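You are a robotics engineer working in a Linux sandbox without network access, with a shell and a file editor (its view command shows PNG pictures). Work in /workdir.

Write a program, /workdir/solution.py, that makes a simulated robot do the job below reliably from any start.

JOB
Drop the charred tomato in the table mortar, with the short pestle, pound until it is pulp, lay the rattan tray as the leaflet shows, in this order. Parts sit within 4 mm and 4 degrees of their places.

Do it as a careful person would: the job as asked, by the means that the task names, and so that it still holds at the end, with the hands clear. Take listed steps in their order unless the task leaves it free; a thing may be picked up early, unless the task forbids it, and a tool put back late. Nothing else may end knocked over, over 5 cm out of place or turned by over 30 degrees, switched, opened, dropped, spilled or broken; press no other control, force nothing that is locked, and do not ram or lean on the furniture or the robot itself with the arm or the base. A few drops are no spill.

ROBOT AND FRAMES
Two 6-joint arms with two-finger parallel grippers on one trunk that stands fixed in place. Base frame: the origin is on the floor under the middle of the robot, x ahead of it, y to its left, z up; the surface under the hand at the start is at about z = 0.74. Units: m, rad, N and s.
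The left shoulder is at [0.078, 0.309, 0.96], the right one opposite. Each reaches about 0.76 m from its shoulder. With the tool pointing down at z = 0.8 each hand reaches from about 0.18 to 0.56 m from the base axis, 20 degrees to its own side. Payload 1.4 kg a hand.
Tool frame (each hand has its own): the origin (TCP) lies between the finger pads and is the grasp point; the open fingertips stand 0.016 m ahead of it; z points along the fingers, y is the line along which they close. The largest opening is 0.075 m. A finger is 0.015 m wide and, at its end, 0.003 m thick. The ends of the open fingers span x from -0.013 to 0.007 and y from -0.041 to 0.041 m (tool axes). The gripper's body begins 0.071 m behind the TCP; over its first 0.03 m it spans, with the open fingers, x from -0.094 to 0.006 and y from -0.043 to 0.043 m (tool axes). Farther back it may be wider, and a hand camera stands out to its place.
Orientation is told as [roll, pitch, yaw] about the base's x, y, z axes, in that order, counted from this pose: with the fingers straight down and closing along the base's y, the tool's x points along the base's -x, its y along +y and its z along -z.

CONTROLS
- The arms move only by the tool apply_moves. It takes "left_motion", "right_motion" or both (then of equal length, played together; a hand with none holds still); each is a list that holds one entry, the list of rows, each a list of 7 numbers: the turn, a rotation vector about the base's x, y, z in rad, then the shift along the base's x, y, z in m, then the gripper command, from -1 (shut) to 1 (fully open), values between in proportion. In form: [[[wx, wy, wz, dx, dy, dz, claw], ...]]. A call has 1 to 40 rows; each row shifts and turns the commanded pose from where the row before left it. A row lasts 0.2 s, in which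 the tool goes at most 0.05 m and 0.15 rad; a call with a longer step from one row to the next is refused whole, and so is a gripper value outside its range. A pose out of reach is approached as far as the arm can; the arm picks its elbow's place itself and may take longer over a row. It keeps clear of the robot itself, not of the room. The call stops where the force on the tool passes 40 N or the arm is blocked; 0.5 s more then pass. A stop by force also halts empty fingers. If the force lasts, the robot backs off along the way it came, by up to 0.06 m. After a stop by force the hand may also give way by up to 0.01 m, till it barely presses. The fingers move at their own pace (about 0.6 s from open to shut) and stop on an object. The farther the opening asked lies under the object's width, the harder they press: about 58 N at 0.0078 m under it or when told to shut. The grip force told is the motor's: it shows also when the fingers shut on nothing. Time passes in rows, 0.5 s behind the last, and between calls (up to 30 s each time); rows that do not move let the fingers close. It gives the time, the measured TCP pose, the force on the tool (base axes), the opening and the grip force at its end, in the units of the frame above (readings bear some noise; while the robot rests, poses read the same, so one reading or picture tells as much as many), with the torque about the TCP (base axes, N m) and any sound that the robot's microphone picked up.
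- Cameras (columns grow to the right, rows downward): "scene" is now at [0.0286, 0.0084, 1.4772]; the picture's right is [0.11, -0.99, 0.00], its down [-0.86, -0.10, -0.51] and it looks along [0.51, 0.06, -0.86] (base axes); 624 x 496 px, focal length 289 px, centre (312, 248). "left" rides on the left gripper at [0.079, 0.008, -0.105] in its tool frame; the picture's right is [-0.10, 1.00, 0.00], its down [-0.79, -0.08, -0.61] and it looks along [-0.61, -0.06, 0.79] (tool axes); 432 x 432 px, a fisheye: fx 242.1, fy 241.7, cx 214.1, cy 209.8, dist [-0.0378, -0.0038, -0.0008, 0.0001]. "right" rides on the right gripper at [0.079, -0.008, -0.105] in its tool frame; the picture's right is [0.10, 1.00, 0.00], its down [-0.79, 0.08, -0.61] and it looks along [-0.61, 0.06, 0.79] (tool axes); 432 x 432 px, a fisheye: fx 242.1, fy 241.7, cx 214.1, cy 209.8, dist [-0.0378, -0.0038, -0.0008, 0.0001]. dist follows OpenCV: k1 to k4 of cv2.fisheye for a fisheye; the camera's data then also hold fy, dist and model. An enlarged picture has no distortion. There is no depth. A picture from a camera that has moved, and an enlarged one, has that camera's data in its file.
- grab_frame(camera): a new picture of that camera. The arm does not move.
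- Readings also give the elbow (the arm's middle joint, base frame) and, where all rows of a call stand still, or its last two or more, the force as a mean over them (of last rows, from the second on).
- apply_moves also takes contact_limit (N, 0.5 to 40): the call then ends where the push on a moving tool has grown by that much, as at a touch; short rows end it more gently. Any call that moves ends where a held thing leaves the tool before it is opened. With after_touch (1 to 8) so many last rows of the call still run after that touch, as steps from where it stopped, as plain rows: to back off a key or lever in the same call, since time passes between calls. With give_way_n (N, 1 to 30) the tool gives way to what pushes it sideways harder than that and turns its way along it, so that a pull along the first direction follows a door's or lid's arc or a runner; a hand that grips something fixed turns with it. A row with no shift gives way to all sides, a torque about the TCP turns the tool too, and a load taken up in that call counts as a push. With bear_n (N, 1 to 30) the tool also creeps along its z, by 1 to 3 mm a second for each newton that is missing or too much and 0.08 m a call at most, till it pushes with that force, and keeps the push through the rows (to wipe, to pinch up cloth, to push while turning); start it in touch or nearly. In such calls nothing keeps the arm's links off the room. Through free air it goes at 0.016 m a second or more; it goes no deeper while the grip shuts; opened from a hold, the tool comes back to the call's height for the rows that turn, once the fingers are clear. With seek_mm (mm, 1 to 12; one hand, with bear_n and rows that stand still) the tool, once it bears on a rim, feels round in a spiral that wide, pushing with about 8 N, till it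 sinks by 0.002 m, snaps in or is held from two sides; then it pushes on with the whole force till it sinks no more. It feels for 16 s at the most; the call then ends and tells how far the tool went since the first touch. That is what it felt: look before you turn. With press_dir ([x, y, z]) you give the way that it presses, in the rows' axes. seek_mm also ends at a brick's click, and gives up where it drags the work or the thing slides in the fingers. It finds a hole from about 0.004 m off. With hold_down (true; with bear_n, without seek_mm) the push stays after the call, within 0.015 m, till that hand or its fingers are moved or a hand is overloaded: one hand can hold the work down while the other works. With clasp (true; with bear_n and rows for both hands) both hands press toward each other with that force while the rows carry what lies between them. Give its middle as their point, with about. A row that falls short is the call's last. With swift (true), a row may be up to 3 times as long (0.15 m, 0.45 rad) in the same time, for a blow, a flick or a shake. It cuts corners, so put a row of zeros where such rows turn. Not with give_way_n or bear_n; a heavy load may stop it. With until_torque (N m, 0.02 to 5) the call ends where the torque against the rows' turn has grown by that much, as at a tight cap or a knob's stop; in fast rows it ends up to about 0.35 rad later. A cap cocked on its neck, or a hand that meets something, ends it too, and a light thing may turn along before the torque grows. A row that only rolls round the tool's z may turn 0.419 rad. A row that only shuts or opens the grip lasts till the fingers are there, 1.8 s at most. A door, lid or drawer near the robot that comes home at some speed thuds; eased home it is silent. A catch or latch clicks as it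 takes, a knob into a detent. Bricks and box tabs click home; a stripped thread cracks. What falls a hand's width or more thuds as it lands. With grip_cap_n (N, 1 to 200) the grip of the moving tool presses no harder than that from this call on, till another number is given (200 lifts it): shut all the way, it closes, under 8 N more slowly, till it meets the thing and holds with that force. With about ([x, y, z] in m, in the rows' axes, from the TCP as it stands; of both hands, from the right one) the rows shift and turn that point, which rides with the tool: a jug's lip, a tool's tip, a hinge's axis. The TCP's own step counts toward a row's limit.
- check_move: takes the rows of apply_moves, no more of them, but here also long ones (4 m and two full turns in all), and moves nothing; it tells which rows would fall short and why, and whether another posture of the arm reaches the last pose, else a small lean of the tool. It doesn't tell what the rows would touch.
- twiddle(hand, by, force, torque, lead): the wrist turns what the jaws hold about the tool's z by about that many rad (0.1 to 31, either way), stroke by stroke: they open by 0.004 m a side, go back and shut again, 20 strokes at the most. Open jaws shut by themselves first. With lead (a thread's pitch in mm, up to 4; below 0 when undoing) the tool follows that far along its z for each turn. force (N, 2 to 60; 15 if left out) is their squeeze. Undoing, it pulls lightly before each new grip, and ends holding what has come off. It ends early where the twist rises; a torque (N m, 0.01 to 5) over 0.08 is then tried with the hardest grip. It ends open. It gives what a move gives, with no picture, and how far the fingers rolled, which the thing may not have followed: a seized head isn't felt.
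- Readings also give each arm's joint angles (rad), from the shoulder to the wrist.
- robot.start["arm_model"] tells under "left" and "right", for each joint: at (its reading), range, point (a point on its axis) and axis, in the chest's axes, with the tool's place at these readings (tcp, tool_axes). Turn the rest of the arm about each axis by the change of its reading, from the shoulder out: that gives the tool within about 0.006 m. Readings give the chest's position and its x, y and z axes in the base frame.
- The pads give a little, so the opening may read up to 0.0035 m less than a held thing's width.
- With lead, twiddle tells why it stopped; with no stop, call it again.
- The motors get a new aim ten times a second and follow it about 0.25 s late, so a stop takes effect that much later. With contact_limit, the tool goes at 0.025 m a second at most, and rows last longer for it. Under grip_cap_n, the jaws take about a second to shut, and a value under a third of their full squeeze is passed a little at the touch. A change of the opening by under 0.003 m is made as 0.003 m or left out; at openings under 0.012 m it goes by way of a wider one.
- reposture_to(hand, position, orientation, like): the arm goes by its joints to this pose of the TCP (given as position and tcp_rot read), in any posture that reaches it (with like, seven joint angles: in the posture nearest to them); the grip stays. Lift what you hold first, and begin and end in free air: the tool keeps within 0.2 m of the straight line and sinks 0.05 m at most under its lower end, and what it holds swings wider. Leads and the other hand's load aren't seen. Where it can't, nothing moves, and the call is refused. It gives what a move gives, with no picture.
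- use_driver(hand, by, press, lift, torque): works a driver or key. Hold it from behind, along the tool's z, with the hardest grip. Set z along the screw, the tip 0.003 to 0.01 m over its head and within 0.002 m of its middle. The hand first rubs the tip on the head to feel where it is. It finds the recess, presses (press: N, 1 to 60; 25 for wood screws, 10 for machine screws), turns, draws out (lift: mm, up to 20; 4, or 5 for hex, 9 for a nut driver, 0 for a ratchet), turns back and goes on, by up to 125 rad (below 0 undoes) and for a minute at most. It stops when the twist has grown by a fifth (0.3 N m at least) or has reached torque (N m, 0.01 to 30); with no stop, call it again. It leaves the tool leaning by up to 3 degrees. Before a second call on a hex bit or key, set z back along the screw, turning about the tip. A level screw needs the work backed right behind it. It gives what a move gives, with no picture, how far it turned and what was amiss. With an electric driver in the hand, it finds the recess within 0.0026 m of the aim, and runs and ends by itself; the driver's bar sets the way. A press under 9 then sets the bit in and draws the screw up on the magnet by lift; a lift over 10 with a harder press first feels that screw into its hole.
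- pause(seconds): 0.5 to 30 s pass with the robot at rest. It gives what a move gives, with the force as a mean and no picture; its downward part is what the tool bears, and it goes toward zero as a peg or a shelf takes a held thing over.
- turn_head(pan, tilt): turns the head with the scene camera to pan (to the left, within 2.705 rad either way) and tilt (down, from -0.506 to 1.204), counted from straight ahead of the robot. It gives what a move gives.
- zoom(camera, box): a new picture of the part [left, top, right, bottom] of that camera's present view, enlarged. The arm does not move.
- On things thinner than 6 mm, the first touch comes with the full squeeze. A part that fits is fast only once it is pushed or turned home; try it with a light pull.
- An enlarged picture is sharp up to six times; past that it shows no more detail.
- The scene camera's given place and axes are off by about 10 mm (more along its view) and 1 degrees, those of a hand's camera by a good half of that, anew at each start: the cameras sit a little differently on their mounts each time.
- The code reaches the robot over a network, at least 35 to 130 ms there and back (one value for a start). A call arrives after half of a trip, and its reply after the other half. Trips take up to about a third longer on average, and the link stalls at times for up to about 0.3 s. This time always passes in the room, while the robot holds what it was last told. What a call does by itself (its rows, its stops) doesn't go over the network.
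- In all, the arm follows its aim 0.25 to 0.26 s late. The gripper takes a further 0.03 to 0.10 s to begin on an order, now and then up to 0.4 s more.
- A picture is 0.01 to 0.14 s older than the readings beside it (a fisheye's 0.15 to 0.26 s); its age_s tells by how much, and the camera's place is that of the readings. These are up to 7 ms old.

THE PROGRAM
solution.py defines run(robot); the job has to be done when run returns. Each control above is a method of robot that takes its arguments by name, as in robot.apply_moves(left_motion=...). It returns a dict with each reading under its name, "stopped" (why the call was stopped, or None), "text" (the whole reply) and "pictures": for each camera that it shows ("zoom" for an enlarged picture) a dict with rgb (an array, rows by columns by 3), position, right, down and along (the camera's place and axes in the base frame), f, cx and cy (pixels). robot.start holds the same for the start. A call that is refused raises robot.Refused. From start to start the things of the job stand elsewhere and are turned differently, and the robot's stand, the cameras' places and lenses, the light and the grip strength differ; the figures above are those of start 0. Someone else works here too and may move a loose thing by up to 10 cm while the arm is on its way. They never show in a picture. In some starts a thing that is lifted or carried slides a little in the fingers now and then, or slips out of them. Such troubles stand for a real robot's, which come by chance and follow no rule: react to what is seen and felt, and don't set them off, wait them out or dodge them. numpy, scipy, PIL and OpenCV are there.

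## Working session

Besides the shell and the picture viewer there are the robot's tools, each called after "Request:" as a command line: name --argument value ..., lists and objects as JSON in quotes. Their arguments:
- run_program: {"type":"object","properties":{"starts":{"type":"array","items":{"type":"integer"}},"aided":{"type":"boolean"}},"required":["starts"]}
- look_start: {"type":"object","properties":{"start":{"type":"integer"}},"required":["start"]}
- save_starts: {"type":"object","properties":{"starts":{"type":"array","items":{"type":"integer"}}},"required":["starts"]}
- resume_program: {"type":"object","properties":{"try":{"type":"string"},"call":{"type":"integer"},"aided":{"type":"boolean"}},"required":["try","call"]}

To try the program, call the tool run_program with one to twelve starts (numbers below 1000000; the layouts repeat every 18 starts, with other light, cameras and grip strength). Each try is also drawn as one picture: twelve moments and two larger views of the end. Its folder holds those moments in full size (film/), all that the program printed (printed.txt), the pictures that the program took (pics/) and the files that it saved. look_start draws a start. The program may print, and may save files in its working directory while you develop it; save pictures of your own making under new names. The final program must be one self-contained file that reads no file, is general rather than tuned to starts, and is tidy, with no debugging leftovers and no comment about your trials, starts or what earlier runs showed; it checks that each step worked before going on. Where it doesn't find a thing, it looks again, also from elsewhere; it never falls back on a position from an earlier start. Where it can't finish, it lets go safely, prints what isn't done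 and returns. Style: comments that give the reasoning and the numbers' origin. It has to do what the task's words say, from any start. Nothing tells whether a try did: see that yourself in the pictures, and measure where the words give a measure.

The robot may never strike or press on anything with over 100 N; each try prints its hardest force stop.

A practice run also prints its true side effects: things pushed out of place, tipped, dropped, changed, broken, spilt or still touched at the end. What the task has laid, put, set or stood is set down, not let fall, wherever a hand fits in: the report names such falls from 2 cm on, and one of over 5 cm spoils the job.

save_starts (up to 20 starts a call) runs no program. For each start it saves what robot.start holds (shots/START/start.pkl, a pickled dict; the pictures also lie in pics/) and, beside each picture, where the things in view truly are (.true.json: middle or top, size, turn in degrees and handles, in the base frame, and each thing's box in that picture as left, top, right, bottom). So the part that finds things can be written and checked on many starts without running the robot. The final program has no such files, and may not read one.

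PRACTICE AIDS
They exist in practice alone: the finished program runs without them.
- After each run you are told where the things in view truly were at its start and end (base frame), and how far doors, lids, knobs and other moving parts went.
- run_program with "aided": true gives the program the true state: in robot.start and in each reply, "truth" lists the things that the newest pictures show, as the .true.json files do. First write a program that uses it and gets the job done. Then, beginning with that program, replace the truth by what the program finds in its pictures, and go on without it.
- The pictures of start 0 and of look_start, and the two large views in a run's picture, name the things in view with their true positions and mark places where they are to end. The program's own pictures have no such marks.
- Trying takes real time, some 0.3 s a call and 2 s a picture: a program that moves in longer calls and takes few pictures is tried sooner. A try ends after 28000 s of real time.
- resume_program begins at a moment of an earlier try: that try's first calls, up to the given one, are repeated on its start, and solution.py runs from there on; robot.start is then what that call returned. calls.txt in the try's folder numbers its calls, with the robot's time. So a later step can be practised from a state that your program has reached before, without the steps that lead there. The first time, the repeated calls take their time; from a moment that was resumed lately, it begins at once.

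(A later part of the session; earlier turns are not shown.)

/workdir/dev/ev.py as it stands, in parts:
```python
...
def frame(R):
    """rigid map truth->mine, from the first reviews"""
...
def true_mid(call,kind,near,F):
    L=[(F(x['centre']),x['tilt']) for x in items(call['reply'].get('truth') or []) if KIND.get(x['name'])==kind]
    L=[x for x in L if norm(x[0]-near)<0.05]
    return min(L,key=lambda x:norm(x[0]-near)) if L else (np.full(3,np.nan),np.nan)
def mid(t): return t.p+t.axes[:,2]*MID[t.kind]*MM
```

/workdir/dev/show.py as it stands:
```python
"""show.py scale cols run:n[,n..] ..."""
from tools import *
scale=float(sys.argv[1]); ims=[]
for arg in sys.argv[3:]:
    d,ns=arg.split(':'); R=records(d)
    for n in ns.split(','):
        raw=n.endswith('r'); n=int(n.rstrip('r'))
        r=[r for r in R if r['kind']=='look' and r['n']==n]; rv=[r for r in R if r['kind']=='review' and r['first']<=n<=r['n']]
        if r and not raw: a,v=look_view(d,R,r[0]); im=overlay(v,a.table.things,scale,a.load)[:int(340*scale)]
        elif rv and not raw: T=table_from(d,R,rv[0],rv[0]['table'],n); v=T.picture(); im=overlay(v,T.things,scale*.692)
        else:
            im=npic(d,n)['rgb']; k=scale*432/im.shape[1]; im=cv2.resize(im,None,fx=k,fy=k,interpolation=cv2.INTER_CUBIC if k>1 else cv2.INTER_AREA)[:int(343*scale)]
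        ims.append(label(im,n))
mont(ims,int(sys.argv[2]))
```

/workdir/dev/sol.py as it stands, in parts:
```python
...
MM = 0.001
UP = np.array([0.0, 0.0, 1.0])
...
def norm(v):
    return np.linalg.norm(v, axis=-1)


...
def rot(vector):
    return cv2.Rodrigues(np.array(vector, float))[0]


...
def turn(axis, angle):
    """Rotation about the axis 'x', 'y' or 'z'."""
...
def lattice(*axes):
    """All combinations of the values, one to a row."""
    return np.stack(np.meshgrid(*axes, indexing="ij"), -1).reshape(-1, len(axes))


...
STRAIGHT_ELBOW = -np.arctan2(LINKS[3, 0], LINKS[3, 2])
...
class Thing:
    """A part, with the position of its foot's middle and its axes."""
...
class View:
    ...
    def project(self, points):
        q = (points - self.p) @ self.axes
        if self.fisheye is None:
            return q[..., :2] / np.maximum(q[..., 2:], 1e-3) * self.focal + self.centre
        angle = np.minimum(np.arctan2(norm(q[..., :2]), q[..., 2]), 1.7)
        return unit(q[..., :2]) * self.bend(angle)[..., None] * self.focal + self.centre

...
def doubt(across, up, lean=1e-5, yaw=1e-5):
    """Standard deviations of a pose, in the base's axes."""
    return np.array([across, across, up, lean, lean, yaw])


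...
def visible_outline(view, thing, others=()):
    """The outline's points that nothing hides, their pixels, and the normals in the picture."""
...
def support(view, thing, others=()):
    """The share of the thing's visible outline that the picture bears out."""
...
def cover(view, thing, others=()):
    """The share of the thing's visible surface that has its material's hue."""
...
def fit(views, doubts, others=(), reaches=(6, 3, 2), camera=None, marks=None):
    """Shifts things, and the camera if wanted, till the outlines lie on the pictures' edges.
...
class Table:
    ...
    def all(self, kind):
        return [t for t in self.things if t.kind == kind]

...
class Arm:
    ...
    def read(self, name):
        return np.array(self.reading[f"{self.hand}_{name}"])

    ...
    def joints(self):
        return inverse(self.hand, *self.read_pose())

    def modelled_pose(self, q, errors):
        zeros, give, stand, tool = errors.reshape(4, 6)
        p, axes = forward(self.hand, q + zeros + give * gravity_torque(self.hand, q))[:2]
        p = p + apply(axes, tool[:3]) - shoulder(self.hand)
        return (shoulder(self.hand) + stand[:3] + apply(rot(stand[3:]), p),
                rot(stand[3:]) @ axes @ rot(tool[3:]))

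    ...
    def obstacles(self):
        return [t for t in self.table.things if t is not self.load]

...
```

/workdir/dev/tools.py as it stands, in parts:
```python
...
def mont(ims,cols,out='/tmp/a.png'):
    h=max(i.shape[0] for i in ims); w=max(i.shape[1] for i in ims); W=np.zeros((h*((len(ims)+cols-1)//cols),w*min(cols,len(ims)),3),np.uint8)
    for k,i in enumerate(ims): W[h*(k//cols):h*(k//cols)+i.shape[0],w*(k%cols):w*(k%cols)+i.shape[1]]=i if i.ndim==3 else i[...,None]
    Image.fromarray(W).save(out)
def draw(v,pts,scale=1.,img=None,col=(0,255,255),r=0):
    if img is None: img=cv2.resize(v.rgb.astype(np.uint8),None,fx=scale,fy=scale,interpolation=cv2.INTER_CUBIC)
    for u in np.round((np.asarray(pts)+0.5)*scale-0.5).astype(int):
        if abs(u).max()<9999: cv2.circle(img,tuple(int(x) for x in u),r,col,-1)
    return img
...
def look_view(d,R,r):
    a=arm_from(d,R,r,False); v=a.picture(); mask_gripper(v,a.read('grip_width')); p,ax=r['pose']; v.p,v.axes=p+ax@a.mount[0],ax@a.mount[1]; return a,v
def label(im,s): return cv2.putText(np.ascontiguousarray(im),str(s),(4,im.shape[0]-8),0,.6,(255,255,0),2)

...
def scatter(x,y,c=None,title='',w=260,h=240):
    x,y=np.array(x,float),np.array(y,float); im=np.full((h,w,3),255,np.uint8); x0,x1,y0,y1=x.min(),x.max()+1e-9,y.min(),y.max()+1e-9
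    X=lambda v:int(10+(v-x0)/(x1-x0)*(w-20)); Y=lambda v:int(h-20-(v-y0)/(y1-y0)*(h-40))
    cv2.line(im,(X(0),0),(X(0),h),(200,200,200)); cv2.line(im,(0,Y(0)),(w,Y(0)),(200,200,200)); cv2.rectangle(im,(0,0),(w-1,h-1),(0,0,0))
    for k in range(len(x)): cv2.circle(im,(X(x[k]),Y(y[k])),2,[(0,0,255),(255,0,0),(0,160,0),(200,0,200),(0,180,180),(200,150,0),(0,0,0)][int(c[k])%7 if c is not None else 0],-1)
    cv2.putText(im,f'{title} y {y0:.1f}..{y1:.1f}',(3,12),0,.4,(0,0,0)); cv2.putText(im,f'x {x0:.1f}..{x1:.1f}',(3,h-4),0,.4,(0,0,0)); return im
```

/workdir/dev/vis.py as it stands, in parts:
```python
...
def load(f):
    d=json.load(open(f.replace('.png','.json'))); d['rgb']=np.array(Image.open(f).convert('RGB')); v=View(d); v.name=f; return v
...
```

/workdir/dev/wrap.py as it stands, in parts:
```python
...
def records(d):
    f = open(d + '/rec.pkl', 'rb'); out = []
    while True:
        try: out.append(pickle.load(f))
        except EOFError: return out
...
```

```bash
cd /workdir/dev; awk '$1>=343 && $1<=392' ../runs/012_start25/log.txt | cut -c1-150; cat raw.py; python raw.py 012_start25 right 'rice ball' 347-360
```

```text
343 565   gripped w 51.2 f 6.1
343 565   look [-0.5 -0.  -0.1] [-0.   0.   0.1] held [-1.5 -0.  -0.1] [ 0. -0. -0.] lean 0.7
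343 565  PUT [414.  -95.  820.5]
345 570   gripped w 51.2 f 5.6
345 570   look [ 0.2 -0.3 -0.1] [ 0.1 -0.1 -0.1] held [ 0. -0.  0.] [0. 0. 0.] lean 0.4
345 570   sight basket [ 0.3 -0.   0. ]
347 573   gripped w 51.2 f 6.0
347 573   look [0.2 0.1 0.1] [0.1 0.1 0. ] held [ 0. -0.  0.] [0. 0. 0.] lean 0.0
347 573   sight basket [0.1 0.1 0. ]
347 573   settle 0 [-0.4  0.3  1.8] [-0.4  0.3  1.8] ang 0.1
353 580   lower 6 [ 0.9  0.5 -0.1] F [ 2.  -0.4 -0.4]
357 584   settle 4 [0.9 0.5 3.9] [-0.2 -0.1 -1.7] ang 0.1
357 584   release off [-0.2 -0.1 22.3] lean 0.1 F [-0.8 -1.  -1.2]
365 594 review rice ball [-5.  -2.4 -0. ] basket [-1.  -0.4 -0. ]
365 594 DONE rice ball [-4.3 -2.1  0. ]
365 594 PICK right rice ball [ 325.3 -401.2  745. ] tilt 24
367 600   look [-0.3 -0.2 -0.4] [ 0.1  0.  -0. ]
367 600   sight rice ball [ 0.1 -0.1  0. ]
367 600   settle 0 [-1.4 -1.2  7.9] [-1.4 -1.2  7.9] ang 0.4
369 602   look [ 0.  -0.1  0.2] [ 0. -0. -0.]
369 602   sight rice ball [-0.1 -0.   0. ]
369 602   settle 0 [-0.5  0.2 -0.5] [-0.5  0.2 -0.5] ang 0.1
369 602   gripped w 72.1 f 0.0
372 608   gripped w 51.7 f 7.4
372 608   look [-0.3  0.2 -0. ] [0.  0.  0.1] held [-2.4 -0.1  1.5] [ 0.  0. -0.] lean 1.3
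372 608  PUT [412.3 101.2 820.5]
374 616   gripped w 51.2 f 5.9
374 616   look [ 0.3 -0.4 -0.2] [-0.   0.2  0.1] held [-0.1 -0.2 -1.3] [-0. -0.  0.] lean 1.7
374 616   sight basket [ 0.1 -0.1  0. ]
376 618   gripped w 51.2 f 4.4
376 618   look [-0.8  0.6  0.1] [ 0.1 -0.   0.1] held [ 0. -0. -0.] [0. 0. 0.] lean 0.2
376 618   sight basket [ 0.1 -0.1  0. ]
378 621   settle 2 [-1.   0.6 -0.1] [0.5 0.4 1.3] ang 0.4
384 627   lower 6 [-0.1  0.2 -0.1] F [1.3 0.9 0.3]
389 632   settle 5 [-0.1  0.2  3.9] [ 0.1  0.5 -0.1] ang 0.1
389 632   release off [ 0.1  0.5 25.9] lean 0.1 F [5.1 5.3 0.7]
"""raw.py run hand kind a-b ..."""
from chk import *
d,h,kind=sys.argv[1:4]; R=records(d)
for rng in sys.argv[4:]:
  a,b=map(int,rng.split('-')); pos=np.zeros(3)
  for r in R:
    if r['kind']!='call': continue
    o=r['reply']; pos=np.array(o.get(h+'_position',pos))
    if a<=r['n']<=b:
        s=f"{r['n']} "
        if h+'_motion' in r['args']: m=np.array(r['args'][h+'_motion'][0]); s+=f"{len(m)} rows {np.round(m[:,3:6].sum(0)*1e3,1)} open {(m[0,6]+1)*37.5:.0f} -> {np.round(pos*1e3,1)} w {o[h+'_grip_width']*1e3:.1f} f {o[h+'_grip_force']} F {o[h+'_ft_force']} t {o['time']} {(o['stopped'] or '')[:18]} {[l for l in o['text'].split(chr(10)) if 'heard' in l] or ''}"
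        L=[x for x in items(o.get('truth') or []) if KIND.get(x['name'])==kind]
        if L: x=min(L,key=lambda x:norm(x['centre']-pos)); s+=f" TRUE {x['centre']} tilt {x['tilt']}"
        if len(s)>5: print(s)
347  TRUE [0.422, -0.098, 0.906] tilt 0
348 2 rows [ 0.3 -0.2 -6. ] open 0 -> [422.7 -97.2 914.7] w 51.2 f 5.7 F [-0.1, 0.5, -0.8] t 574.6   TRUE [0.422, -0.098, 0.899] tilt 0
349 2 rows [-0.4 -0.5 -6. ] open 0 -> [421.1 -98.  908.5] w 51.2 f 5.5 F [0.6, 0.2, -1.2] t 575.6   TRUE [0.421, -0.099, 0.893] tilt 0
350 2 rows [ 0.8  0.1 -6. ] open 0 -> [422.2 -97.1 904. ] w 51.2 f 6.1 F [0.7, -0.4, 0.2] t 576.6   TRUE [0.422, -0.098, 0.888] tilt 0
351 2 rows [-0.  -0.5 -6. ] open 0 -> [422.7 -97.9 898.2] w 51.2 f 6.7 F [0.3, -1.0, -1.3] t 577.6   TRUE [0.422, -0.098, 0.883] tilt 0
352 2 rows [-0.4  0.1 -6. ] open 0 -> [421.7 -98.  892.2] w 51.2 f 6.0 F [0.1, -0.5, -1.1] t 578.6   TRUE [0.422, -0.098, 0.876] tilt 0
353 2 rows [ 0.3  0.3 -6. ] open 0 -> [423.  -97.1 885.8] w 51.2 f 6.2 F [2.0, -0.4, -0.4] t 579.6   TRUE [0.423, -0.098, 0.87] tilt 0
354 2 rows [-0.8 -0.4 -2.7] open 0 -> [421.3 -98.  881.6] w 51.2 f 6.0 F [0.1, 0.7, -0.5] t 580.6   TRUE [0.421, -0.099, 0.866] tilt 0
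355 2 rows [0.6 0.4 0.1] open 0 -> [421.3 -97.9 881.5] w 51.2 f 5.9 F [-1.6, -0.5, -1.4] t 581.6   TRUE [0.421, -0.099, 0.865] tilt 0
356 2 rows [0.7 0.3 0.2] open 0 -> [422.5 -97.6 879.5] w 51.2 f 6.2 F [0.5, 0.9, -1.2] t 582.6   TRUE [0.422, -0.098, 0.864] tilt 0
357 2 rows [-0.4  0.   1.4] open 0 -> [421.8 -97.7 880.1] w 51.2 f 6.5 F [-0.8, -1.0, -1.2] t 583.6   TRUE [0.422, -0.098, 0.864] tilt 0
358 4 rows [-3.5 -0.8 -5.8] open 0 -> [418.1 -99.7 874.6] w 51.2 f 5.7 F [1.1, -0.1, -0.2] t 585.0   TRUE [0.418, -0.101, 0.859] tilt 1
359 4 rows [0. 0. 0.] open 55 -> [418.  -99.9 874.7] w 53.0 f 0.1 F [0.1, -0.3, -0.9] t 586.6   TRUE [0.417, -0.101, 0.842] tilt 1
360 5 rows [0. 0. 0.] open 45 -> [418.6 -99.1 876. ] w 44.2 f 0.3 F [0.0, -0.3, -0.6] t 588.4   TRUE [0.417, -0.101, 0.842] tilt 0
```

```bash
cd /workdir/dev; awk '$1>=120 && $1<=215' ../runs/012_start22/log.txt | grep -v gripped | cut -c1-140 | head -60; python raw.py 012_start22 right mortar 232-239 | cut -c1-150
```

```text
120 171   look [-0.4  0.1 -0.1] [-0.1  0.   0.1]
120 171   sight mortar [-0.3 -0.2  0. ]
121 173   settle 1 [0.8 1.3 0.3] [ 0.7  0.8 -0.1] ang 0.4
124 177   look [-0.4  0.4 -0.1] [ 0.   0.1 -0. ] held [-4.  10.6 -1.9] [-6.6 -1.6  4.3] lean 7.2
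124 177  PUT [477.   59.1 808.5]
126 184   look [ 0.8 -1.6 -1.2] [-0.4 -0.1 -0. ] held [-0. -0. -0.] [0. 0. 0.] lean 4.4
128 186   look [-0.   0.2 -0.3] [-0.2  0.  -0.1] held [ 3.1 -1.9 -2.4] [ 0.8  2.7 -0.5] lean 3.9
131 190   settle 3 [-4.  -7.6 -6.6] [-0.2  0.2 -0.9] ang 0.4
135 194   lower 4 [-0.3 -0.4  0.2] F [ 1.9  1.6 -2.5]
135 194   release off [-0.3 -0.4  0.2] lean 0.3 F [ 1.9  1.6 -2.5]
142 204 review mortar [0.2 3.8 0. ]
142 204 DONE mortar [-0.1  3.3  0. ]
142 204 PICK left mortar [476.9  62.5 808.5] tilt 27
144 211   look [ 0.7  0.1 -0.6] [0.1 0.3 0.1]
144 211   sight mortar [-0.1  0.8  0. ]
144 211   settle 0 [2.3 0.3 8.1] [2.3 0.3 8.1] ang 0.7
146 213   look [ 0.6 -0.2  0. ] [-0.1 -0.  -0.1]
146 213   sight mortar [-0.2  0.6  0. ]
151 219   settle 5 [ 1.2 -1.6  1.8] [ 0.5  0.1 -1.2] ang 0.2
154 223   look [-0.7 -1.  -1.6] [ 0.2  0.2 -0.2] held [  3.6   3.7 -10.6] [7.3 4.2 2.4] lean 7.7
154 223  PUT [476.9  59.1 808.5]
156 226   look [-0.   0.1 -0.2] [ 0.1 -0.   0.1] held [ 0. -0.  0.] [0. 0. 0.] lean 4.5
158 228   look [0.  1.  0.2] [-0.1  0.   0. ] held [ 0. -0.  0.] [0. 0. 0.] lean 0.8
160 231   settle 2 [-0.9  2.8 -1.9] [-0.6 -0.3 -1. ] ang 0.4
163 234   lower 3 [ 1.3 -1.6 10.1] F [ 1.   0.2 -1.1]
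166 236   look [ 0.5 -0.2  1.2] [-0.2 -0.1  0.2] held [ 0. -0.  0.] [0. 0. 0.] lean 0.6
170 241   settle 4 [ 1.2 -1.2 -3.9] [-0.7  1.  -2.6] ang 0.4
173 244   lower 3 [-0.6  0.4 10.4] F [2.3 1.6 3.5]
176 246   look [-0.1 -0.2  0.3] [-0.1 -0.  -0.2] held [ 0. -0.  0.] [0. 0. 0.] lean 0.6
185 256   settle 9 [-2.1  1.  -4. ] [ 0.5  1.6 -2.5] ang 0.6
188 259   lower 3 [ 0.1  0.3 11.2] F [2.4 1.5 4. ]
191 261   look [ 0.2  0.5 -0.2] [ 0.  -0.1  0.1] held [ 0. -0.  0.] [0. 0. 0.] lean 0.3
202 273   settle 11 [ 2.9  1.5 -4. ] [-1.3  0.8 -2.3] ang 0.8
205 276   lower 3 [ 1.1 -2.9 10.7] F [2.2 1.4 2.6]
208 278   look [-0.1 -0.8  0.1] [-0.1  0.  -0.1] held [ 0. -0.  0.] [0. 0. 0.] lean 0.9
232  TRUE [0.472, 0.038, 0.859] tilt 2
233  TRUE [0.472, 0.038, 0.859] tilt 2
234  TRUE [0.472, 0.037, 0.859] tilt 2
235  TRUE [0.473, 0.036, 0.859] tilt 2
236  TRUE [0.473, 0.037, 0.859] tilt 2
237  TRUE [0.473, 0.037, 0.858] tilt 3
238  TRUE [0.473, 0.037, 0.858] tilt 3
239  TRUE [0.473, 0.037, 0.858] tilt 3
```

```bash
cd /workdir/dev; grep -h -B3 "cannot be set" ../runs/012_start{24,26,31}/log.txt | grep -v -e gripped -e '^--' -e SETBACK | cut -c1-140; grep -h "PICK.*auber" ../runs/012_start{24,26,31}/log.txt; python b2.py aubergine 012_start24 012_start31 | cut -c1-150
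```

```text
222 343   look [-0.3  1.1 -0.8] [-0.1  0.   0. ] held [-0.8  0.6 -2. ] [-0. -0. -0.] lean 1.2
222 343  PUT [579.2 -23.7 808.5]
271 423   look [-0.4  0.5 -0.9] [-0. -0.  0.] held [-3.  -0.1 -5.1] [ 0. -0.  0.] lean 1.0
271 423  PUT [404.4  82.2 808.5]
301 473   look [-0.2  0.1 -0.4] [0. 0. 0.] held [-1.   0.5 -4.7] [-0. -0.  0.] lean 0.7
301 473  PUT [404.4  82.2 808.5]
331 524   look [ 0.1 -0.  -0.3] [0. 0. 0.] held [-2.3  0.2 -6. ] [-0. -0.  0.] lean 0.9
331 524  PUT [404.4  82.2 808.5]
150 219   look [-0.8  1.  -0.6] [0.  0.  0.1] held [-1.3  1.  -2.2] [-0. -0. -0.] lean 1.1
150 219  PUT [340.9  53.1 808.5]
148 220   look [-0.4  0.4 -0.7] [ 0.  0. -0.] held [-2.8  0.5 -2.6] [-0. -0. -0.] lean 1.0
148 220  PUT [551.4  -9.7 808.5]
251 394   look [-0.7 -0.  -1.4] [-0.1 -0.   0.1] held [-3.3 -1.2 -4.7] [ 0. -0.  0.] lean 0.9
251 394  PUT [370.4  85.3 808.5]
279 444   look [-0.3  0.1 -0.6] [-0.  0.  0.] held [-2.1 -0.  -3.2] [ 0. -0. -0.] lean 0.6
279 444  PUT [370.4  85.3 808.5]
314 498   look [-1.4  0.6 -1.6] [-0.1 -0.   0.1] held [-1.9  1.2 -3.5] [ 0. -0. -0.] lean 0.2
314 498  PUT [370.4  85.3 808.5]
163 241 PICK right aubergine [ 633.7 -259.8  745. ] tilt 24
186 281 PICK left aubergine [ 357.3 -101.1  740. ] tilt 21
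211 325 PICK right aubergine [ 642.1 -334.7  745. ] tilt 30
240 370 PICK right aubergine [ 644.  -334.8  745. ] tilt 30
262 406 PICK right aubergine [ 625.7 -185.4  745. ] tilt 24
292 456 PICK right aubergine [ 631.8 -184.9  745. ] tilt 27
322 506 PICK right aubergine [ 635.8 -181.9  745. ] tilt 27
353 559 PICK right aubergine [ 639.4 -179.3  745. ] tilt 30
140 199 PICK right aubergine [ 605.4 -282.2  745. ] tilt 21
168 245 PICK right aubergine [ 605.1 -282.   745. ] tilt 21
192 292 PICK left aubergine [340.9  53.7 808.5] tilt 21
215 328 PICK right aubergine [ 611.2 -356.8  745. ] tilt 21
236 363 PICK right aubergine [ 599.3 -207.5  745. ] tilt 21
139 205 PICK right aubergine [ 626.6 -248.7  745. ] tilt 27
166 247 PICK right aubergine [ 627.7 -247.3  745. ] tilt 27
175 261 PICK right aubergine [ 633.1 -323.4  745. ] tilt 27
201 304 PICK right aubergine [ 560.8 -245.2  745. ] tilt 21
223 346 PICK left aubergine [369.8  85.6 808.5] tilt 21
243 378 PICK right aubergine [ 620.5 -173.8  745. ] tilt 27
270 427 PICK right aubergine [ 623.3 -172.9  745. ] tilt 27
301 478 PICK right aubergine [ 628.5 -170.5  745. ] tilt 30
336 532 PICK right aubergine [ 635.5 -167.4  745. ] tilt 30
363 578 PICK left aubergine [373.1  91.3 808.5] tilt 21
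24 173 r23 pre(1.5,1.5,3.7) *(0.6,0.6,0.9) (-0.1,0.1,0.2) (0.0,-0.2,-0.3) end(-0.1,-0.2,0.4)
24 194 l20 pre(0.0,-1.0,2.2) *(-0.3,-0.4,0.3) (-1.1,0.2,0.6) (-1.4,-0.5,1.0) end(-1.1,1.5,0.6)
24 222 r29 pre(-0.9,0.8,2.6) *(-0.6,0.2,0.5) (-1.2,-0.5,0.9) (-1.2,-0.7,0.9) end(-0.8,-0.6,0.6)
24 248 r29 pre(-1.3,-0.9,2.5) *(-1.6,-0.7,0.6) (-1.2,-0.1,0.4) (-2.0,-0.3,1.0) end(-2.3,0.4,0.6)
24 271 r23 pre(1.8,0.8,5.2) *(1.1,1.0,-0.6) *(0.9,0.4,-0.9) (1.0,0.4,-0.6) end(0.9,1.6,-0.9)
24 301 r26 pre(-0.4,1.6,4.4) *(0.7,1.2,-0.3) (1.3,1.0,-1.0) (1.0,1.4,-0.7) end(0.4,2.2,-0.7)
24 331 r26 pre(0.7,1.2,5.8) *(1.2,0.9,-0.6) (1.1,0.9,-1.2) (0.7,1.3,-1.1) end(1.5,0.6,-0.5)
24 362 r29 pre(-0.7,0.4,0.3) *(-0.1,0.3,-0.9) (0.4,0.4,-0.0) (0.4,1.2,-0.5) end(0.3,0.3,-0.6)
31 148 r26 pre(1.7,0.5,3.4) *(0.3,-0.0,-0.1) (0.8,-0.5,0.2) (1.2,0.2,0.5) end(0.6,1.1,0.5)
31 186 r26 pre(-0.8,0.9,-0.9) *(-0.6,0.2,0.3) (-0.2,0.8,1.1) (-0.7,0.5,0.3) end(-0.6,1.2,0.2)
31 210 r20 pre(2.2,0.6,2.1) *(0.3,-0.2,0.2) (0.7,0.1,-0.7) (1.4,0.5,-0.5) end(1.0,1.0,-0.4)
31 231 l20 pre(0.7,0.1,0.3) *(-0.0,0.4,0.0) (0.2,0.1,-0.8) (0.1,0.2,-0.6) end(0.6,0.6,-0.7)
31 251 r26 pre(1.7,-0.4,5.5) *(0.8,0.7,-0.2) (1.1,0.8,0.2) (1.3,1.0,-0.9) end(1.2,0.4,-0.2)
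31 279 r26 pre(1.7,1.1,3.2) *(1.3,1.1,-0.5) (1.5,-0.0,-0.3) (0.8,0.9,-1.0) end(1.5,1.4,-1.2)
31 314 r30 pre(2.9,1.8,2.4) *(3.0,0.6,-1.6) *(2.1,0.1,-0.9) (2.5,-0.0,-1.1) end(2.6,0.9,-2.0)
31 344 r28 pre(3.0,1.7,5.8) *(3.0,2.5,4.5) *(2.6,1.4,-1.5) (2.1,0.8,-1.1) end(2.2,3.3,-1.5)
31 370 l20 pre(0.5,0.4,3.2) *(-0.7,0.7,0.1) (-0.1,0.9,-0.4) (-0.5,0.6,0.4) end(-0.3,-0.7,0.1)
```

```bash
cd /workdir/dev; python show.py 1.1 3 012_start22:154,158,158r 012_start20:315,317,375; awk '$1>=305 && $1<=368' ../runs/012_start20/log.txt | grep -v gripped | cut -c1-140
```

```text
305 502   lower 3 [ 0.5 -0.6 -0.1] F [-0.4 -0.5  1.2]
305 502   release off [ 0.5 -0.6 -0.1] lean 0.3 F [-0.4 -0.5  1.2]
311 510 review basket [-1.5 -2.  -0. ]
311 510 DONE basket [-0.9 -2.6 -0. ]
311 510 PICK right rice ball [ 413.8 -357.7  745. ] tilt 51
313 517   look [-0.2 -0.1 -0.5] [-0.   0.3 -0. ]
313 517   sight rice ball [-0.2 -0.2  0. ]
313 517   settle 0 [ 0.5 -1.8  8.3] [ 0.5 -1.8  8.3] ang 0.4
315 519   look [-0.4 -0.   0.6] [-0.2  0.2 -0.1]
317 521   look [-0.2  0.1  0.1] [-0.1  0.1 -0. ]
318 523 SETBACK the rice ball is not where it was
322 529 review
322 529 PICK right rice ball [ 498.7 -359.8  745. ] tilt 51
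324 535   look [ 0.5 -0.4 -0. ] [0.  0.1 0. ]
324 535   sight rice ball [-0.4  0.1  0. ]
324 535   settle 0 [-2.  -1.3  7.3] [-2.  -1.3  7.3] ang 0.5
326 537   look [-0.7  0.3  0.5] [0.  0.1 0.1]
326 537   sight rice ball [ 5.4 -1.6  0. ]
327 539   settle 1 [-4.3  1.4  0.8] [-0.8  0.8  0.2] ang 0.4
330 544   look [ 0.5  0.6 -1. ] [ 0.1 -0.  -0. ] held [ 2.1  0.1 -3.6] [ 0.  0. -0.] lean 1.8
330 544  PUT [627.2  62.  820.5]
332 553   look [-2.4 -2.4 -0.5] [-0.3  0.2 -0.1] held [ 1.5 -0.3 -1.8] [ 0. -0.  0.] lean 1.3
332 553   sight basket [ 0.2 -0.2  0. ]
334 555   look [-3.4 -1.6 -2.5] [-0.1 -0.1  0. ] held [ 0. -0.  0.] [0. 0. 0.] lean 2.2
334 555   sight basket [0.4 0.6 0. ]
335 556   !! None []
335 556 SETBACK the right arm fell short
340 568 review basket [-3.2 -2.  -0. ]
340 568  PUT [ 503.7 -361.3  745. ]
342 573   look [ 0.2 -0.1  0.2] [-0.  0.  0.] held [ 0. -0.  0.] [0. 0. 0.] lean 1.1
344 574   look [ 0.2  0.3 -0.1] [ 0. -0. -0.] held [ 0. -0. -0.] [0. 0. 0.] lean 0.2
344 574   settle 0 [2.6 2.6 1. ] [2.6 2.6 1. ] ang 0.2
355 586   lower 11 [ 1.4  0.3 -0.4] F [-1.6  0.3  1.8]
355 586   release off [ 1.4  0.3 -0.4] lean 0.5 F [-1.6  0.3  1.8]
365 602   !! stopped in row 4 (right hand): the held thing left the tool; the commanded pose is now the measured one ['stopped in row 4 (rig
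365 602 SETBACK stopped in row 4 (right hand): the held thing left the tool; the commanded pose is now the measured one
```

View /tmp/a.png

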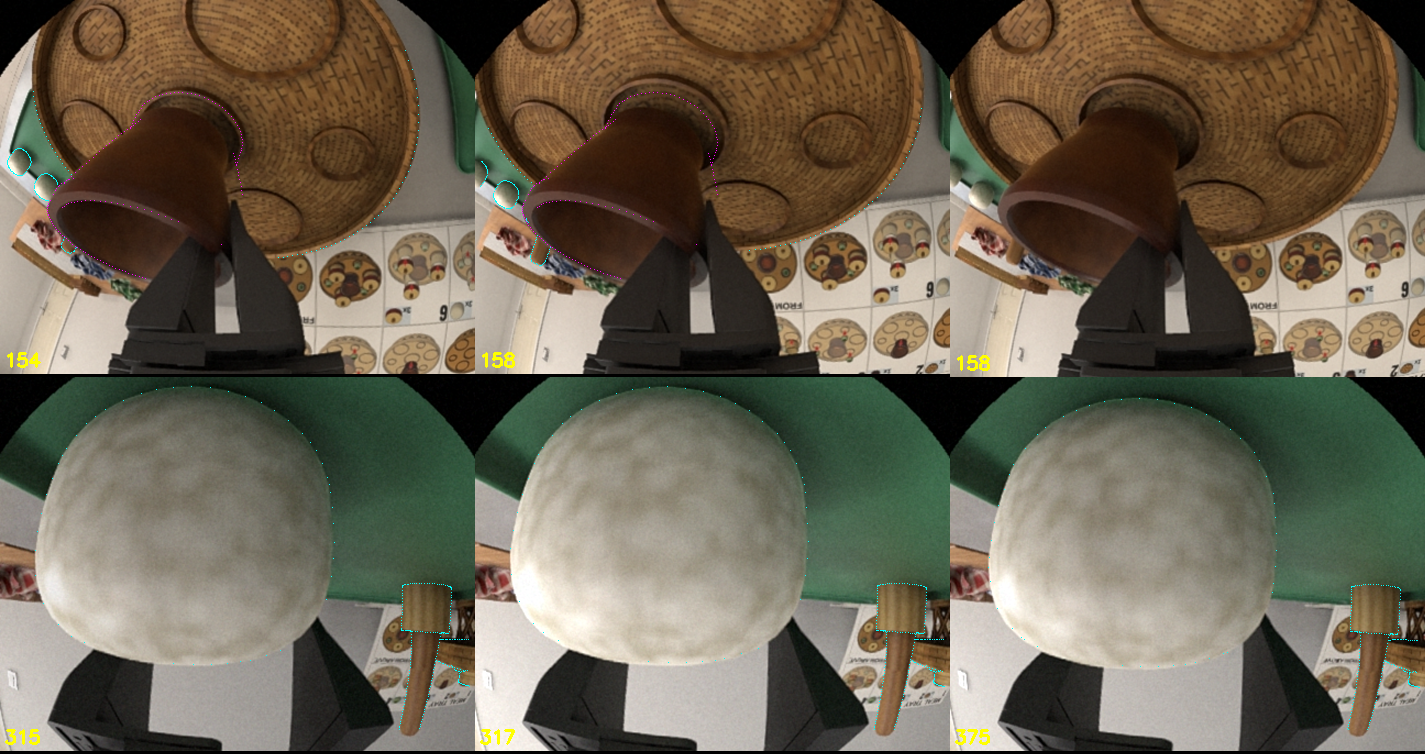

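```bash
cd /workdir/dev; cat > q1.py <<'EOF'
from ev import *
np.set_printoptions(precision=1)
d,h,kind=sys.argv[1:4]; a0,b0=map(int,sys.argv[4].split('-')); R=records(d); F=frame(R); st=None
for r in R:
    if r['kind']=='look' and r['arm']['hand']==h: st=r['arm']
    if r['kind']=='call' and a0<=r['n']<=b0 and h+'_motion' in r['args']:
        m=np.array(r['args'][h+'_motion'][0]); a=Arm.__new__(Arm); a.__dict__.update(st); a.reading=r['reply']; q=a.joints(); p,ax=a.modelled_pose(q,a.errors); e=p+ax@mid(Thing(*st['hold'])) if st['hold'] else p; tr,_=true_mid(r,kind,e,F)
        print(r['n'],len(m),m[:,3:6].sum(0)*1e3,'q',np.degrees(q),'rep',np.degrees(a.read('joint angles'))[[1,3,4]],'true-model',(tr-e)*1e3,[l[:150] for l in r['reply']['text'].split('\n') if 'reach' in l])
print(np.degrees(st['errors'][:6]),st['errors'][6:12]*1e3,np.degrees(STRAIGHT_ELBOW))
EOF
python q1.py 012_start20 right 'rice ball' 329-337;  python q1.py 012_start20 right 'rice ball' 388-408
```

```text
329 5 [ 0.5 -0.  35.1] q [  -3.8   23.4   43.9 -118.   -17.7  -12.3] rep [ 23.5 133.8 -28.1] true-model [  3.5  -0.8 -13.5] []
331 32 [129.8 420.1 127.2] q [ 27.8  61.6 -58.4 -54.3  21.1  19.8] rep [61.7 31.4 35.8] true-model [-4.5 -3.5 -1.5] []
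333 5 [  8.4  11.3 -18. ] q [ 28.2  67.4 -62.  -55.3  21.5  20.4] rep [67.6 27.5 35. ] true-model [-6.  -2.3 -3.7] []
335 2 [ 7.2  4.4 19.2] q [ 28.2  68.4 -67.8 -53.2  21.6  20.3] rep [68.3 22.4 36.6] true-model [-13.3  -5.7 -17.6] ['right hand out of reach, approached as far as the arm can: row 1 (row 1: the arm is stretched; short by 0.009 m and 0.017 rad)']
336 8 [0. 0. 0.] q [ 28.2  68.8 -65.1 -53.   21.7  20.3] rep [69.  24.5 37.2] true-model [-9.1 -3.3 -2.8] []
337 34 [-389.7 -540.3   52.9] q [-55.3 -39.9  48.5 -55.9  23.6  24.5] rep [-39.9 138.5  34.1] true-model [ 2.8  0.1 -0. ] []
[ 0.6 -0.  -0.3  3.8  0.2 -2.3] [ 0.   1.2  1.4  4.6 -0.   0. ] -76.23921488820876
388 5 [ 0.6 -0.  35.2] q [  -2.9   23.3   44.3 -118.5  -18.2  -12.5] rep [ 23.3 134.3 -28.5] true-model [  3.7  -1.9 -15.2] []
390 31 [127.1 414.5 128. ] q [ 28.   61.6 -57.5 -54.7  20.7  19.9] rep [61.6 32.5 35.3] true-model [-2.8 -1.5 -0.9] []
392 4 [  6.7   6.2 -10.1] q [ 28.   64.3 -60.5 -55.9  21.7  20.6] rep [64.4 29.4 34.3] true-model [-3.5 -2.  -0.8] []
394 2 [ 0.7  0.2 -3.6] q [ 28.   65.  -60.7 -56.2  21.6  20.6] rep [65.  29.4 33.7] true-model [-3.3 -1.2 -0.9] []
395 2 [-0.3 -0.3 -6. ] q [ 28.   64.2 -57.  -58.1  21.7  20.6] rep [64.2 33.1 31.8] true-model [-2.  -0.5 -0.1] []
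396 2 [ 2.2  1.1 -6. ] q [ 28.   65.3 -58.4 -58.5  21.7  20.6] rep [65.4 31.3 31.7] true-model [-2.2 -0.5  0. ] []
397 2 [-0.8 -0.5 -6. ] q [ 28.   65.9 -56.8 -59.5  21.8  20.7] rep [66.  33.1 30.6] true-model [-2.3 -0.5 -1.3] []
398 2 [ 0.8  0.4 -3.9] q [ 28.   66.3 -56.4 -60.   21.9  20.7] rep [66.1 34.  29.7] true-model [-2.5 -0.7 -0.6] []
399 2 [ 0.2  0.  -1.1] q [ 28.1  63.8 -52.  -64.   21.7  20.7] rep [63.8 38.  26. ] true-model [-0.7 -0.2 -0.7] []
400 2 [-1.4 -1.1 -7.6] q [ 28.   62.5 -46.9 -67.1  21.7  20.8] rep [62.4 43.3 22.8] true-model [-0.2  0.4 -0. ] []
401 2 [2.3 1.  3.6] q [ 28.1  62.4 -49.2 -66.   21.7  20.7] rep [62.3 41.  23.8] true-model [ 0.2 -0.3  0.4] []
402 2 [-0.6 -1.2 -8.5] q [ 28.   63.6 -50.1 -65.5  21.6  20.6] rep [63.7 39.6 24.7] true-model [-0.5  0.7  0.3] []
403 2 [-1.3 -0.4 -1.1] q [ 28.1  63.8 -49.4 -65.5  21.7  20.5] rep [63.8 40.7 24.4] true-model [-0.   0.2  0.4] []
404 2 [ 1.5 -0.   5. ] q [ 27.9  63.7 -50.3 -65.3  21.4  20.5] rep [63.5 39.9 24.6] true-model [-2.2  1.6 -0.4] []
405 2 [-1.9  1.2 -1. ] q [ 28.1  63.4 -48.5 -66.   21.5  20.5] rep [63.4 41.4 24.1] true-model [-0.2  0.5 -0. ] []
406 2 [1.4 1.  4.6] q [ 28.1  63.1 -49.8 -65.4  21.5  20.4] rep [63.1 40.3 24.6] true-model [-0.5 -0.   0.8] []
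407 2 [-0.4 -0.2 -3.2] q [ 28.1  63.3 -49.1 -66.   21.4  20.4] rep [63.2 40.9 24. ] true-model [-0.3  0.3  0.5] []
408 4 [ -2.4  -3.5 -11.5] q [ 27.9  63.2 -48.4 -65.6  21.4  20.5] rep [63.3 41.4 24.5] true-model [-0.7  1.6  0.7] []
[ 0.6 -0.  -0.3  3.8  0.2 -2.3] [ 0.   1.2  1.4  4.6 -0.   0. ] -76.23921488820876
```

```bash
cd /workdir/dev; python raw.py 012_start20 right 'rice ball' 331-337 | cut -c1-170; cat > q2.py <<'EOF'
from ev import *
D=[]
for k,d in enumerate(sorted(glob.glob('/workdir/runs/012*'))):
  R=records(d); F=frame(R); st=None
  for r in R:
    if r['kind']=='look': st=r['arm'] if r['arm']['hold'] and r['arm']['hold'][0] in('rice ball','lid','aubergine') else None
    if r['kind']=='call' and st and st['hand']+'_motion' in r['args']:
        m=np.array(r['args'][st['hand']+'_motion'][0])
        if m[0,6]>-1 or r['reply']['stopped']: st=None; continue
        a=Arm.__new__(Arm); a.__dict__.update(st); a.reading=r['reply']; q=a.joints(); p,ax=a.modelled_pose(q,a.errors); h=Thing(*st['hold']); e=p+ax@mid(h); tr,tilt=true_mid(r,h.kind,e,F)
        if np.isfinite(tr).all(): D.append(np.r_[k,np.degrees(q),(tr-e)@turn('z',q[0])*1e3])
D=np.array(D); ims=[scatter(D[:,j],D[:,c].clip(-10,10),D[:,0],f'q{j-1} e{c-7}',340,240) for c in (7,8,9) for j in (2,3,4,5)]
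mont(ims,4)
EOF
python q2.py
```

```text
331 32 rows [129.8 420.1 127.2] open 0 -> [619.6  46.6 952.4] w 51.6 f 7.4 F [-1.8, -0.1, -0.5] t 552.7   TRUE [0.618, 0.039, 0.922] tilt 1
332  TRUE [0.618, 0.039, 0.922] tilt 1
333 5 rows [  8.4  11.3 -18. ] open 0 -> [625.1  55.9 916. ] w 51.6 f 7.2 F [1.7, 1.2, -2.1] t 555.0   TRUE [0.62, 0.046, 0.883] tilt 2
334  TRUE [0.62, 0.046, 0.883] tilt 2
335 2 rows [ 7.2  4.4 19.2] open 0 -> [630.2  59.2 940. ] w 51.6 f 7.5 F [-13.3, -7.2, -2.7] t 556.5   TRUE [0.618, 0.046, 0.892] tilt 1
336 8 rows [0. 0. 0.] open 0 -> [624.   55.6 915.3] w 51.6 f 7.6 F [-21.9, -11.4, -5.8] t 558.8   TRUE [0.615, 0.044, 0.883] tilt 2
337 34 rows [-389.7 -540.3   52.9] open 0 -> [ 241.4 -474.3  997.2] w 51.6 f 7.2 F [0.4, 0.3, -1.4] t 567.7   TRUE [0.252, -0.463, 0.971] tilt 3
```

View /tmp/a.png

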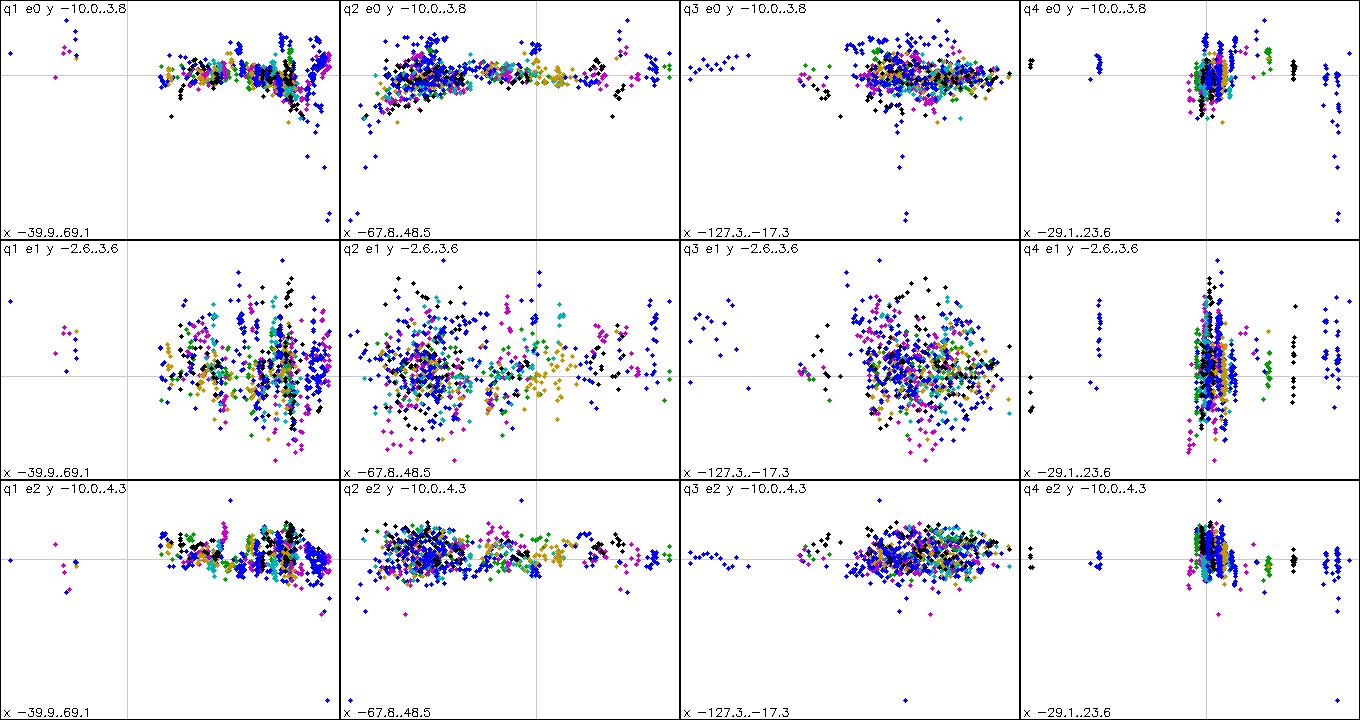

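```bash
cd /workdir/dev; cat > h1.py <<'EOF'
from ev import *
np.set_printoptions(precision=1)
kind=sys.argv[1]
for d in sorted(sum([glob.glob(f'/workdir/runs/{a}*') for a in sys.argv[2:]],[])):
  R=records(d); F=frame(R); calls={r['n']:r for r in R if r['kind']=='call'}; k=0
  for r in R:
    if r['kind']=='look':
      if not(r['arm']['hold'] and r['arm']['hold'][0]==kind): k=0; continue
      k+=1
      if k>4: continue
      a,v=look_view(d,R,r); p,ax=r['pose']; h0=Thing(*r['before']['arm']['hold']); others=a.obstacles(); tr,tilt=true_mid(calls[r['n']],kind,mid(a.load),F)
      base=Thing(kind,p+ax@h0.p,ax@h0.axes); res=[]; t0=time.time()
      for w in lattice((0,.1,-.1),(0,.1,-.1),[0]):
        t=Thing(kind,p+rot(w)@(base.p-p),rot(w)@base.axes); t.held_at=p
        fit([v],{t:doubt(1.5*MM,3*MM,.1,.1)},others,(10,6,3,2)); res.append((support(v,t,others),cover(v,t,others),norm(mid(t)-tr)*1e3))
      res.sort(reverse=True)
      print(d[23:],r['n'],k,'was %.2f %.1f'%(support(v,base,others),norm(mid(base)-tr)*1e3),'used %.2f %.1f |'%(support(v,a.load,others),norm(mid(a.load)-tr)*1e3),*['%.2f/%.1f'%(x[0],x[2]) for x in res[::2]])
EOF
OMP_NUM_THREADS=1 python h1.py mortar 012
```

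```text
20 129 1 was 0.18 7.5 used 0.70 1.3 | 0.69/1.4 0.67/0.9 0.62/3.5 0.31/11.7 0.23/12.8
20 131 2 was 0.55 2.5 used 0.55 2.5 | 0.68/1.5 0.68/1.2 0.67/1.2 0.52/2.7 0.41/5.6
20 133 3 was 0.61 2.5 used 0.61 2.5 | 0.77/2.7 0.76/2.7 0.68/3.3 0.63/3.1 0.48/3.1
22 124 1 was 0.09 8.1 used 0.64 1.7 | 0.72/1.2 0.65/1.7 0.59/4.1 0.25/8.3 0.24/13.1
22 126 2 was 0.50 1.3 used 0.50 1.3 | 0.68/1.4 0.59/6.7 0.58/4.3 0.58/3.2 0.48/2.9
22 128 3 was 0.26 1.8 used 0.72 3.2 | 0.72/3.2 0.72/3.2 0.64/3.8 0.60/5.1 0.43/3.8
22 154 1 was 0.20 7.5 used 0.53 15.2 | 0.61/11.4 0.54/2.4 0.52/11.2 0.50/4.1 0.37/18.5
22 156 2 was 0.60 15.4 used 0.60 15.4 | 0.73/13.1 0.73/13.0 0.70/12.3 0.53/12.6 0.44/12.5
22 158 3 was 0.56 15.6 used 0.56 15.6 | 0.60/2.3 0.57/14.6 0.47/16.4 0.45/26.2 0.45/23.4
22 166 4 was 0.50 15.6 used 0.50 15.6 | 0.66/3.9 0.56/11.7 0.47/5.2 0.45/19.1 0.39/14.1
22 320 1 was 0.09 7.9 used 0.68 1.4 | 0.73/0.7 0.72/0.8 0.61/2.2 0.31/5.0 0.22/14.5
22 322 2 was 0.48 1.6 used 0.48 1.6 | 0.75/1.7 0.64/3.2 0.59/3.0 0.56/8.9 0.42/2.9
22 324 3 was 0.40 2.5 used 0.64 4.6 | 0.74/4.3 0.65/4.8 0.63/4.8 0.57/5.1 0.40/5.7
24 121 1 was 0.18 5.6 used 0.71 1.4 | 0.71/1.6 0.71/1.4 0.66/2.2 0.36/3.7 0.27/13.1
24 123 2 was 0.63 0.8 used 0.63 0.8 | 0.68/4.3 0.68/4.3 0.62/4.7 0.60/5.3 0.39/7.5
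24 125 3 was 0.47 0.5 used 0.70 2.7 | 0.71/2.7 0.69/3.4 0.62/2.9 0.56/6.4 0.53/3.1
24 147 1 was 0.20 6.1 used 0.70 0.7 | 0.71/0.8 0.59/4.1 0.57/2.8 0.46/15.3 0.24/12.5
24 149 2 was 0.61 2.0 used 0.61 2.0 | 0.69/2.6 0.69/2.6 0.69/2.6 0.62/3.3 0.49/12.5
24 151 3 was 0.53 0.8 used 0.53 0.8 | 0.64/11.6 0.63/11.5 0.58/1.7 0.51/3.1 0.43/8.1
25 120 1 was 0.10 8.3 used 0.48 2.6 | 0.73/1.4 0.72/1.3 0.53/3.2 0.35/6.5 0.25/15.6
25 122 2 was 0.53 2.2 used 0.53 2.2 | 0.64/1.3 0.63/1.5 0.62/2.3 0.61/2.6 0.47/8.6
25 124 3 was 0.54 2.7 used 0.54 2.7 | 0.65/6.9 0.61/1.2 0.53/2.3 0.49/10.3 0.40/7.2
26 125 1 was 0.12 9.2 used 0.75 0.6 | 0.76/0.6 0.70/1.0 0.65/1.2 0.31/5.9 0.20/18.6
26 127 2 was 0.73 1.3 used 0.73 1.3 | 0.72/2.3 0.69/1.5 0.66/1.5 0.60/7.3 0.56/1.7
26 129 3 was 0.65 1.1 used 0.65 1.1 | 0.74/5.2 0.72/5.5 0.69/5.0 0.67/4.7 0.52/4.8
29 128 1 was 0.07 8.3 used 0.66 1.7 | 0.68/1.6 0.55/5.6 0.49/5.4 0.30/11.3 0.19/14.8
29 130 2 was 0.70 0.7 used 0.70 0.7 | 0.71/0.8 0.69/0.9 0.65/2.4 0.65/2.2 0.55/2.0
29 132 3 was 0.60 1.1 used 0.60 1.1 | 0.69/2.4 0.67/2.3 0.66/2.2 0.59/2.7 0.42/2.1
31 121 1 was 0.31 4.6 used 0.48 1.1 | 0.68/1.5 0.68/1.6 0.67/1.5 0.53/4.8 0.20/14.4
31 123 2 was 0.56 2.2 used 0.56 2.2 | 0.75/1.4 0.65/2.2 0.63/2.4 0.54/2.3 0.33/2.3
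31 125 3 was 0.48 2.7 used 0.48 2.7 | 0.75/2.8 0.63/5.2 0.59/3.1 0.55/3.3 0.42/3.4
```

```bash
cd /workdir/dev; cat > h2.py <<'EOF'
from ev import *
ims=[]
for s,n in ((22,124),(22,154),(22,156),(24,151),(25,124),(26,129)):
    d=f'012_start{s}'; R=records(d); r=[r for r in R if r['kind']=='look' and r['n']==n][0]; a,v=look_view(d,R,r)
    c=v.project(a.load.p+0.02*UP).astype(int); raw=(255*(v.rgb/255)**0.6).astype(np.uint8)
    im=cv2.resize(raw,None,fx=2.6,fy=2.6,interpolation=cv2.INTER_CUBIC); draw(v,visible_outline(v,a.load,a.table.things)[1][::3],2.6,im,(0,255,255),0)
    x,y=(c*2.6).astype(int); ims.append(label(im[max(0,y-150):y+150,x-210:x+210],f'{s}:{n}'))
mont(ims,3)
EOF
python h2.py
```

```text
(no output)
```

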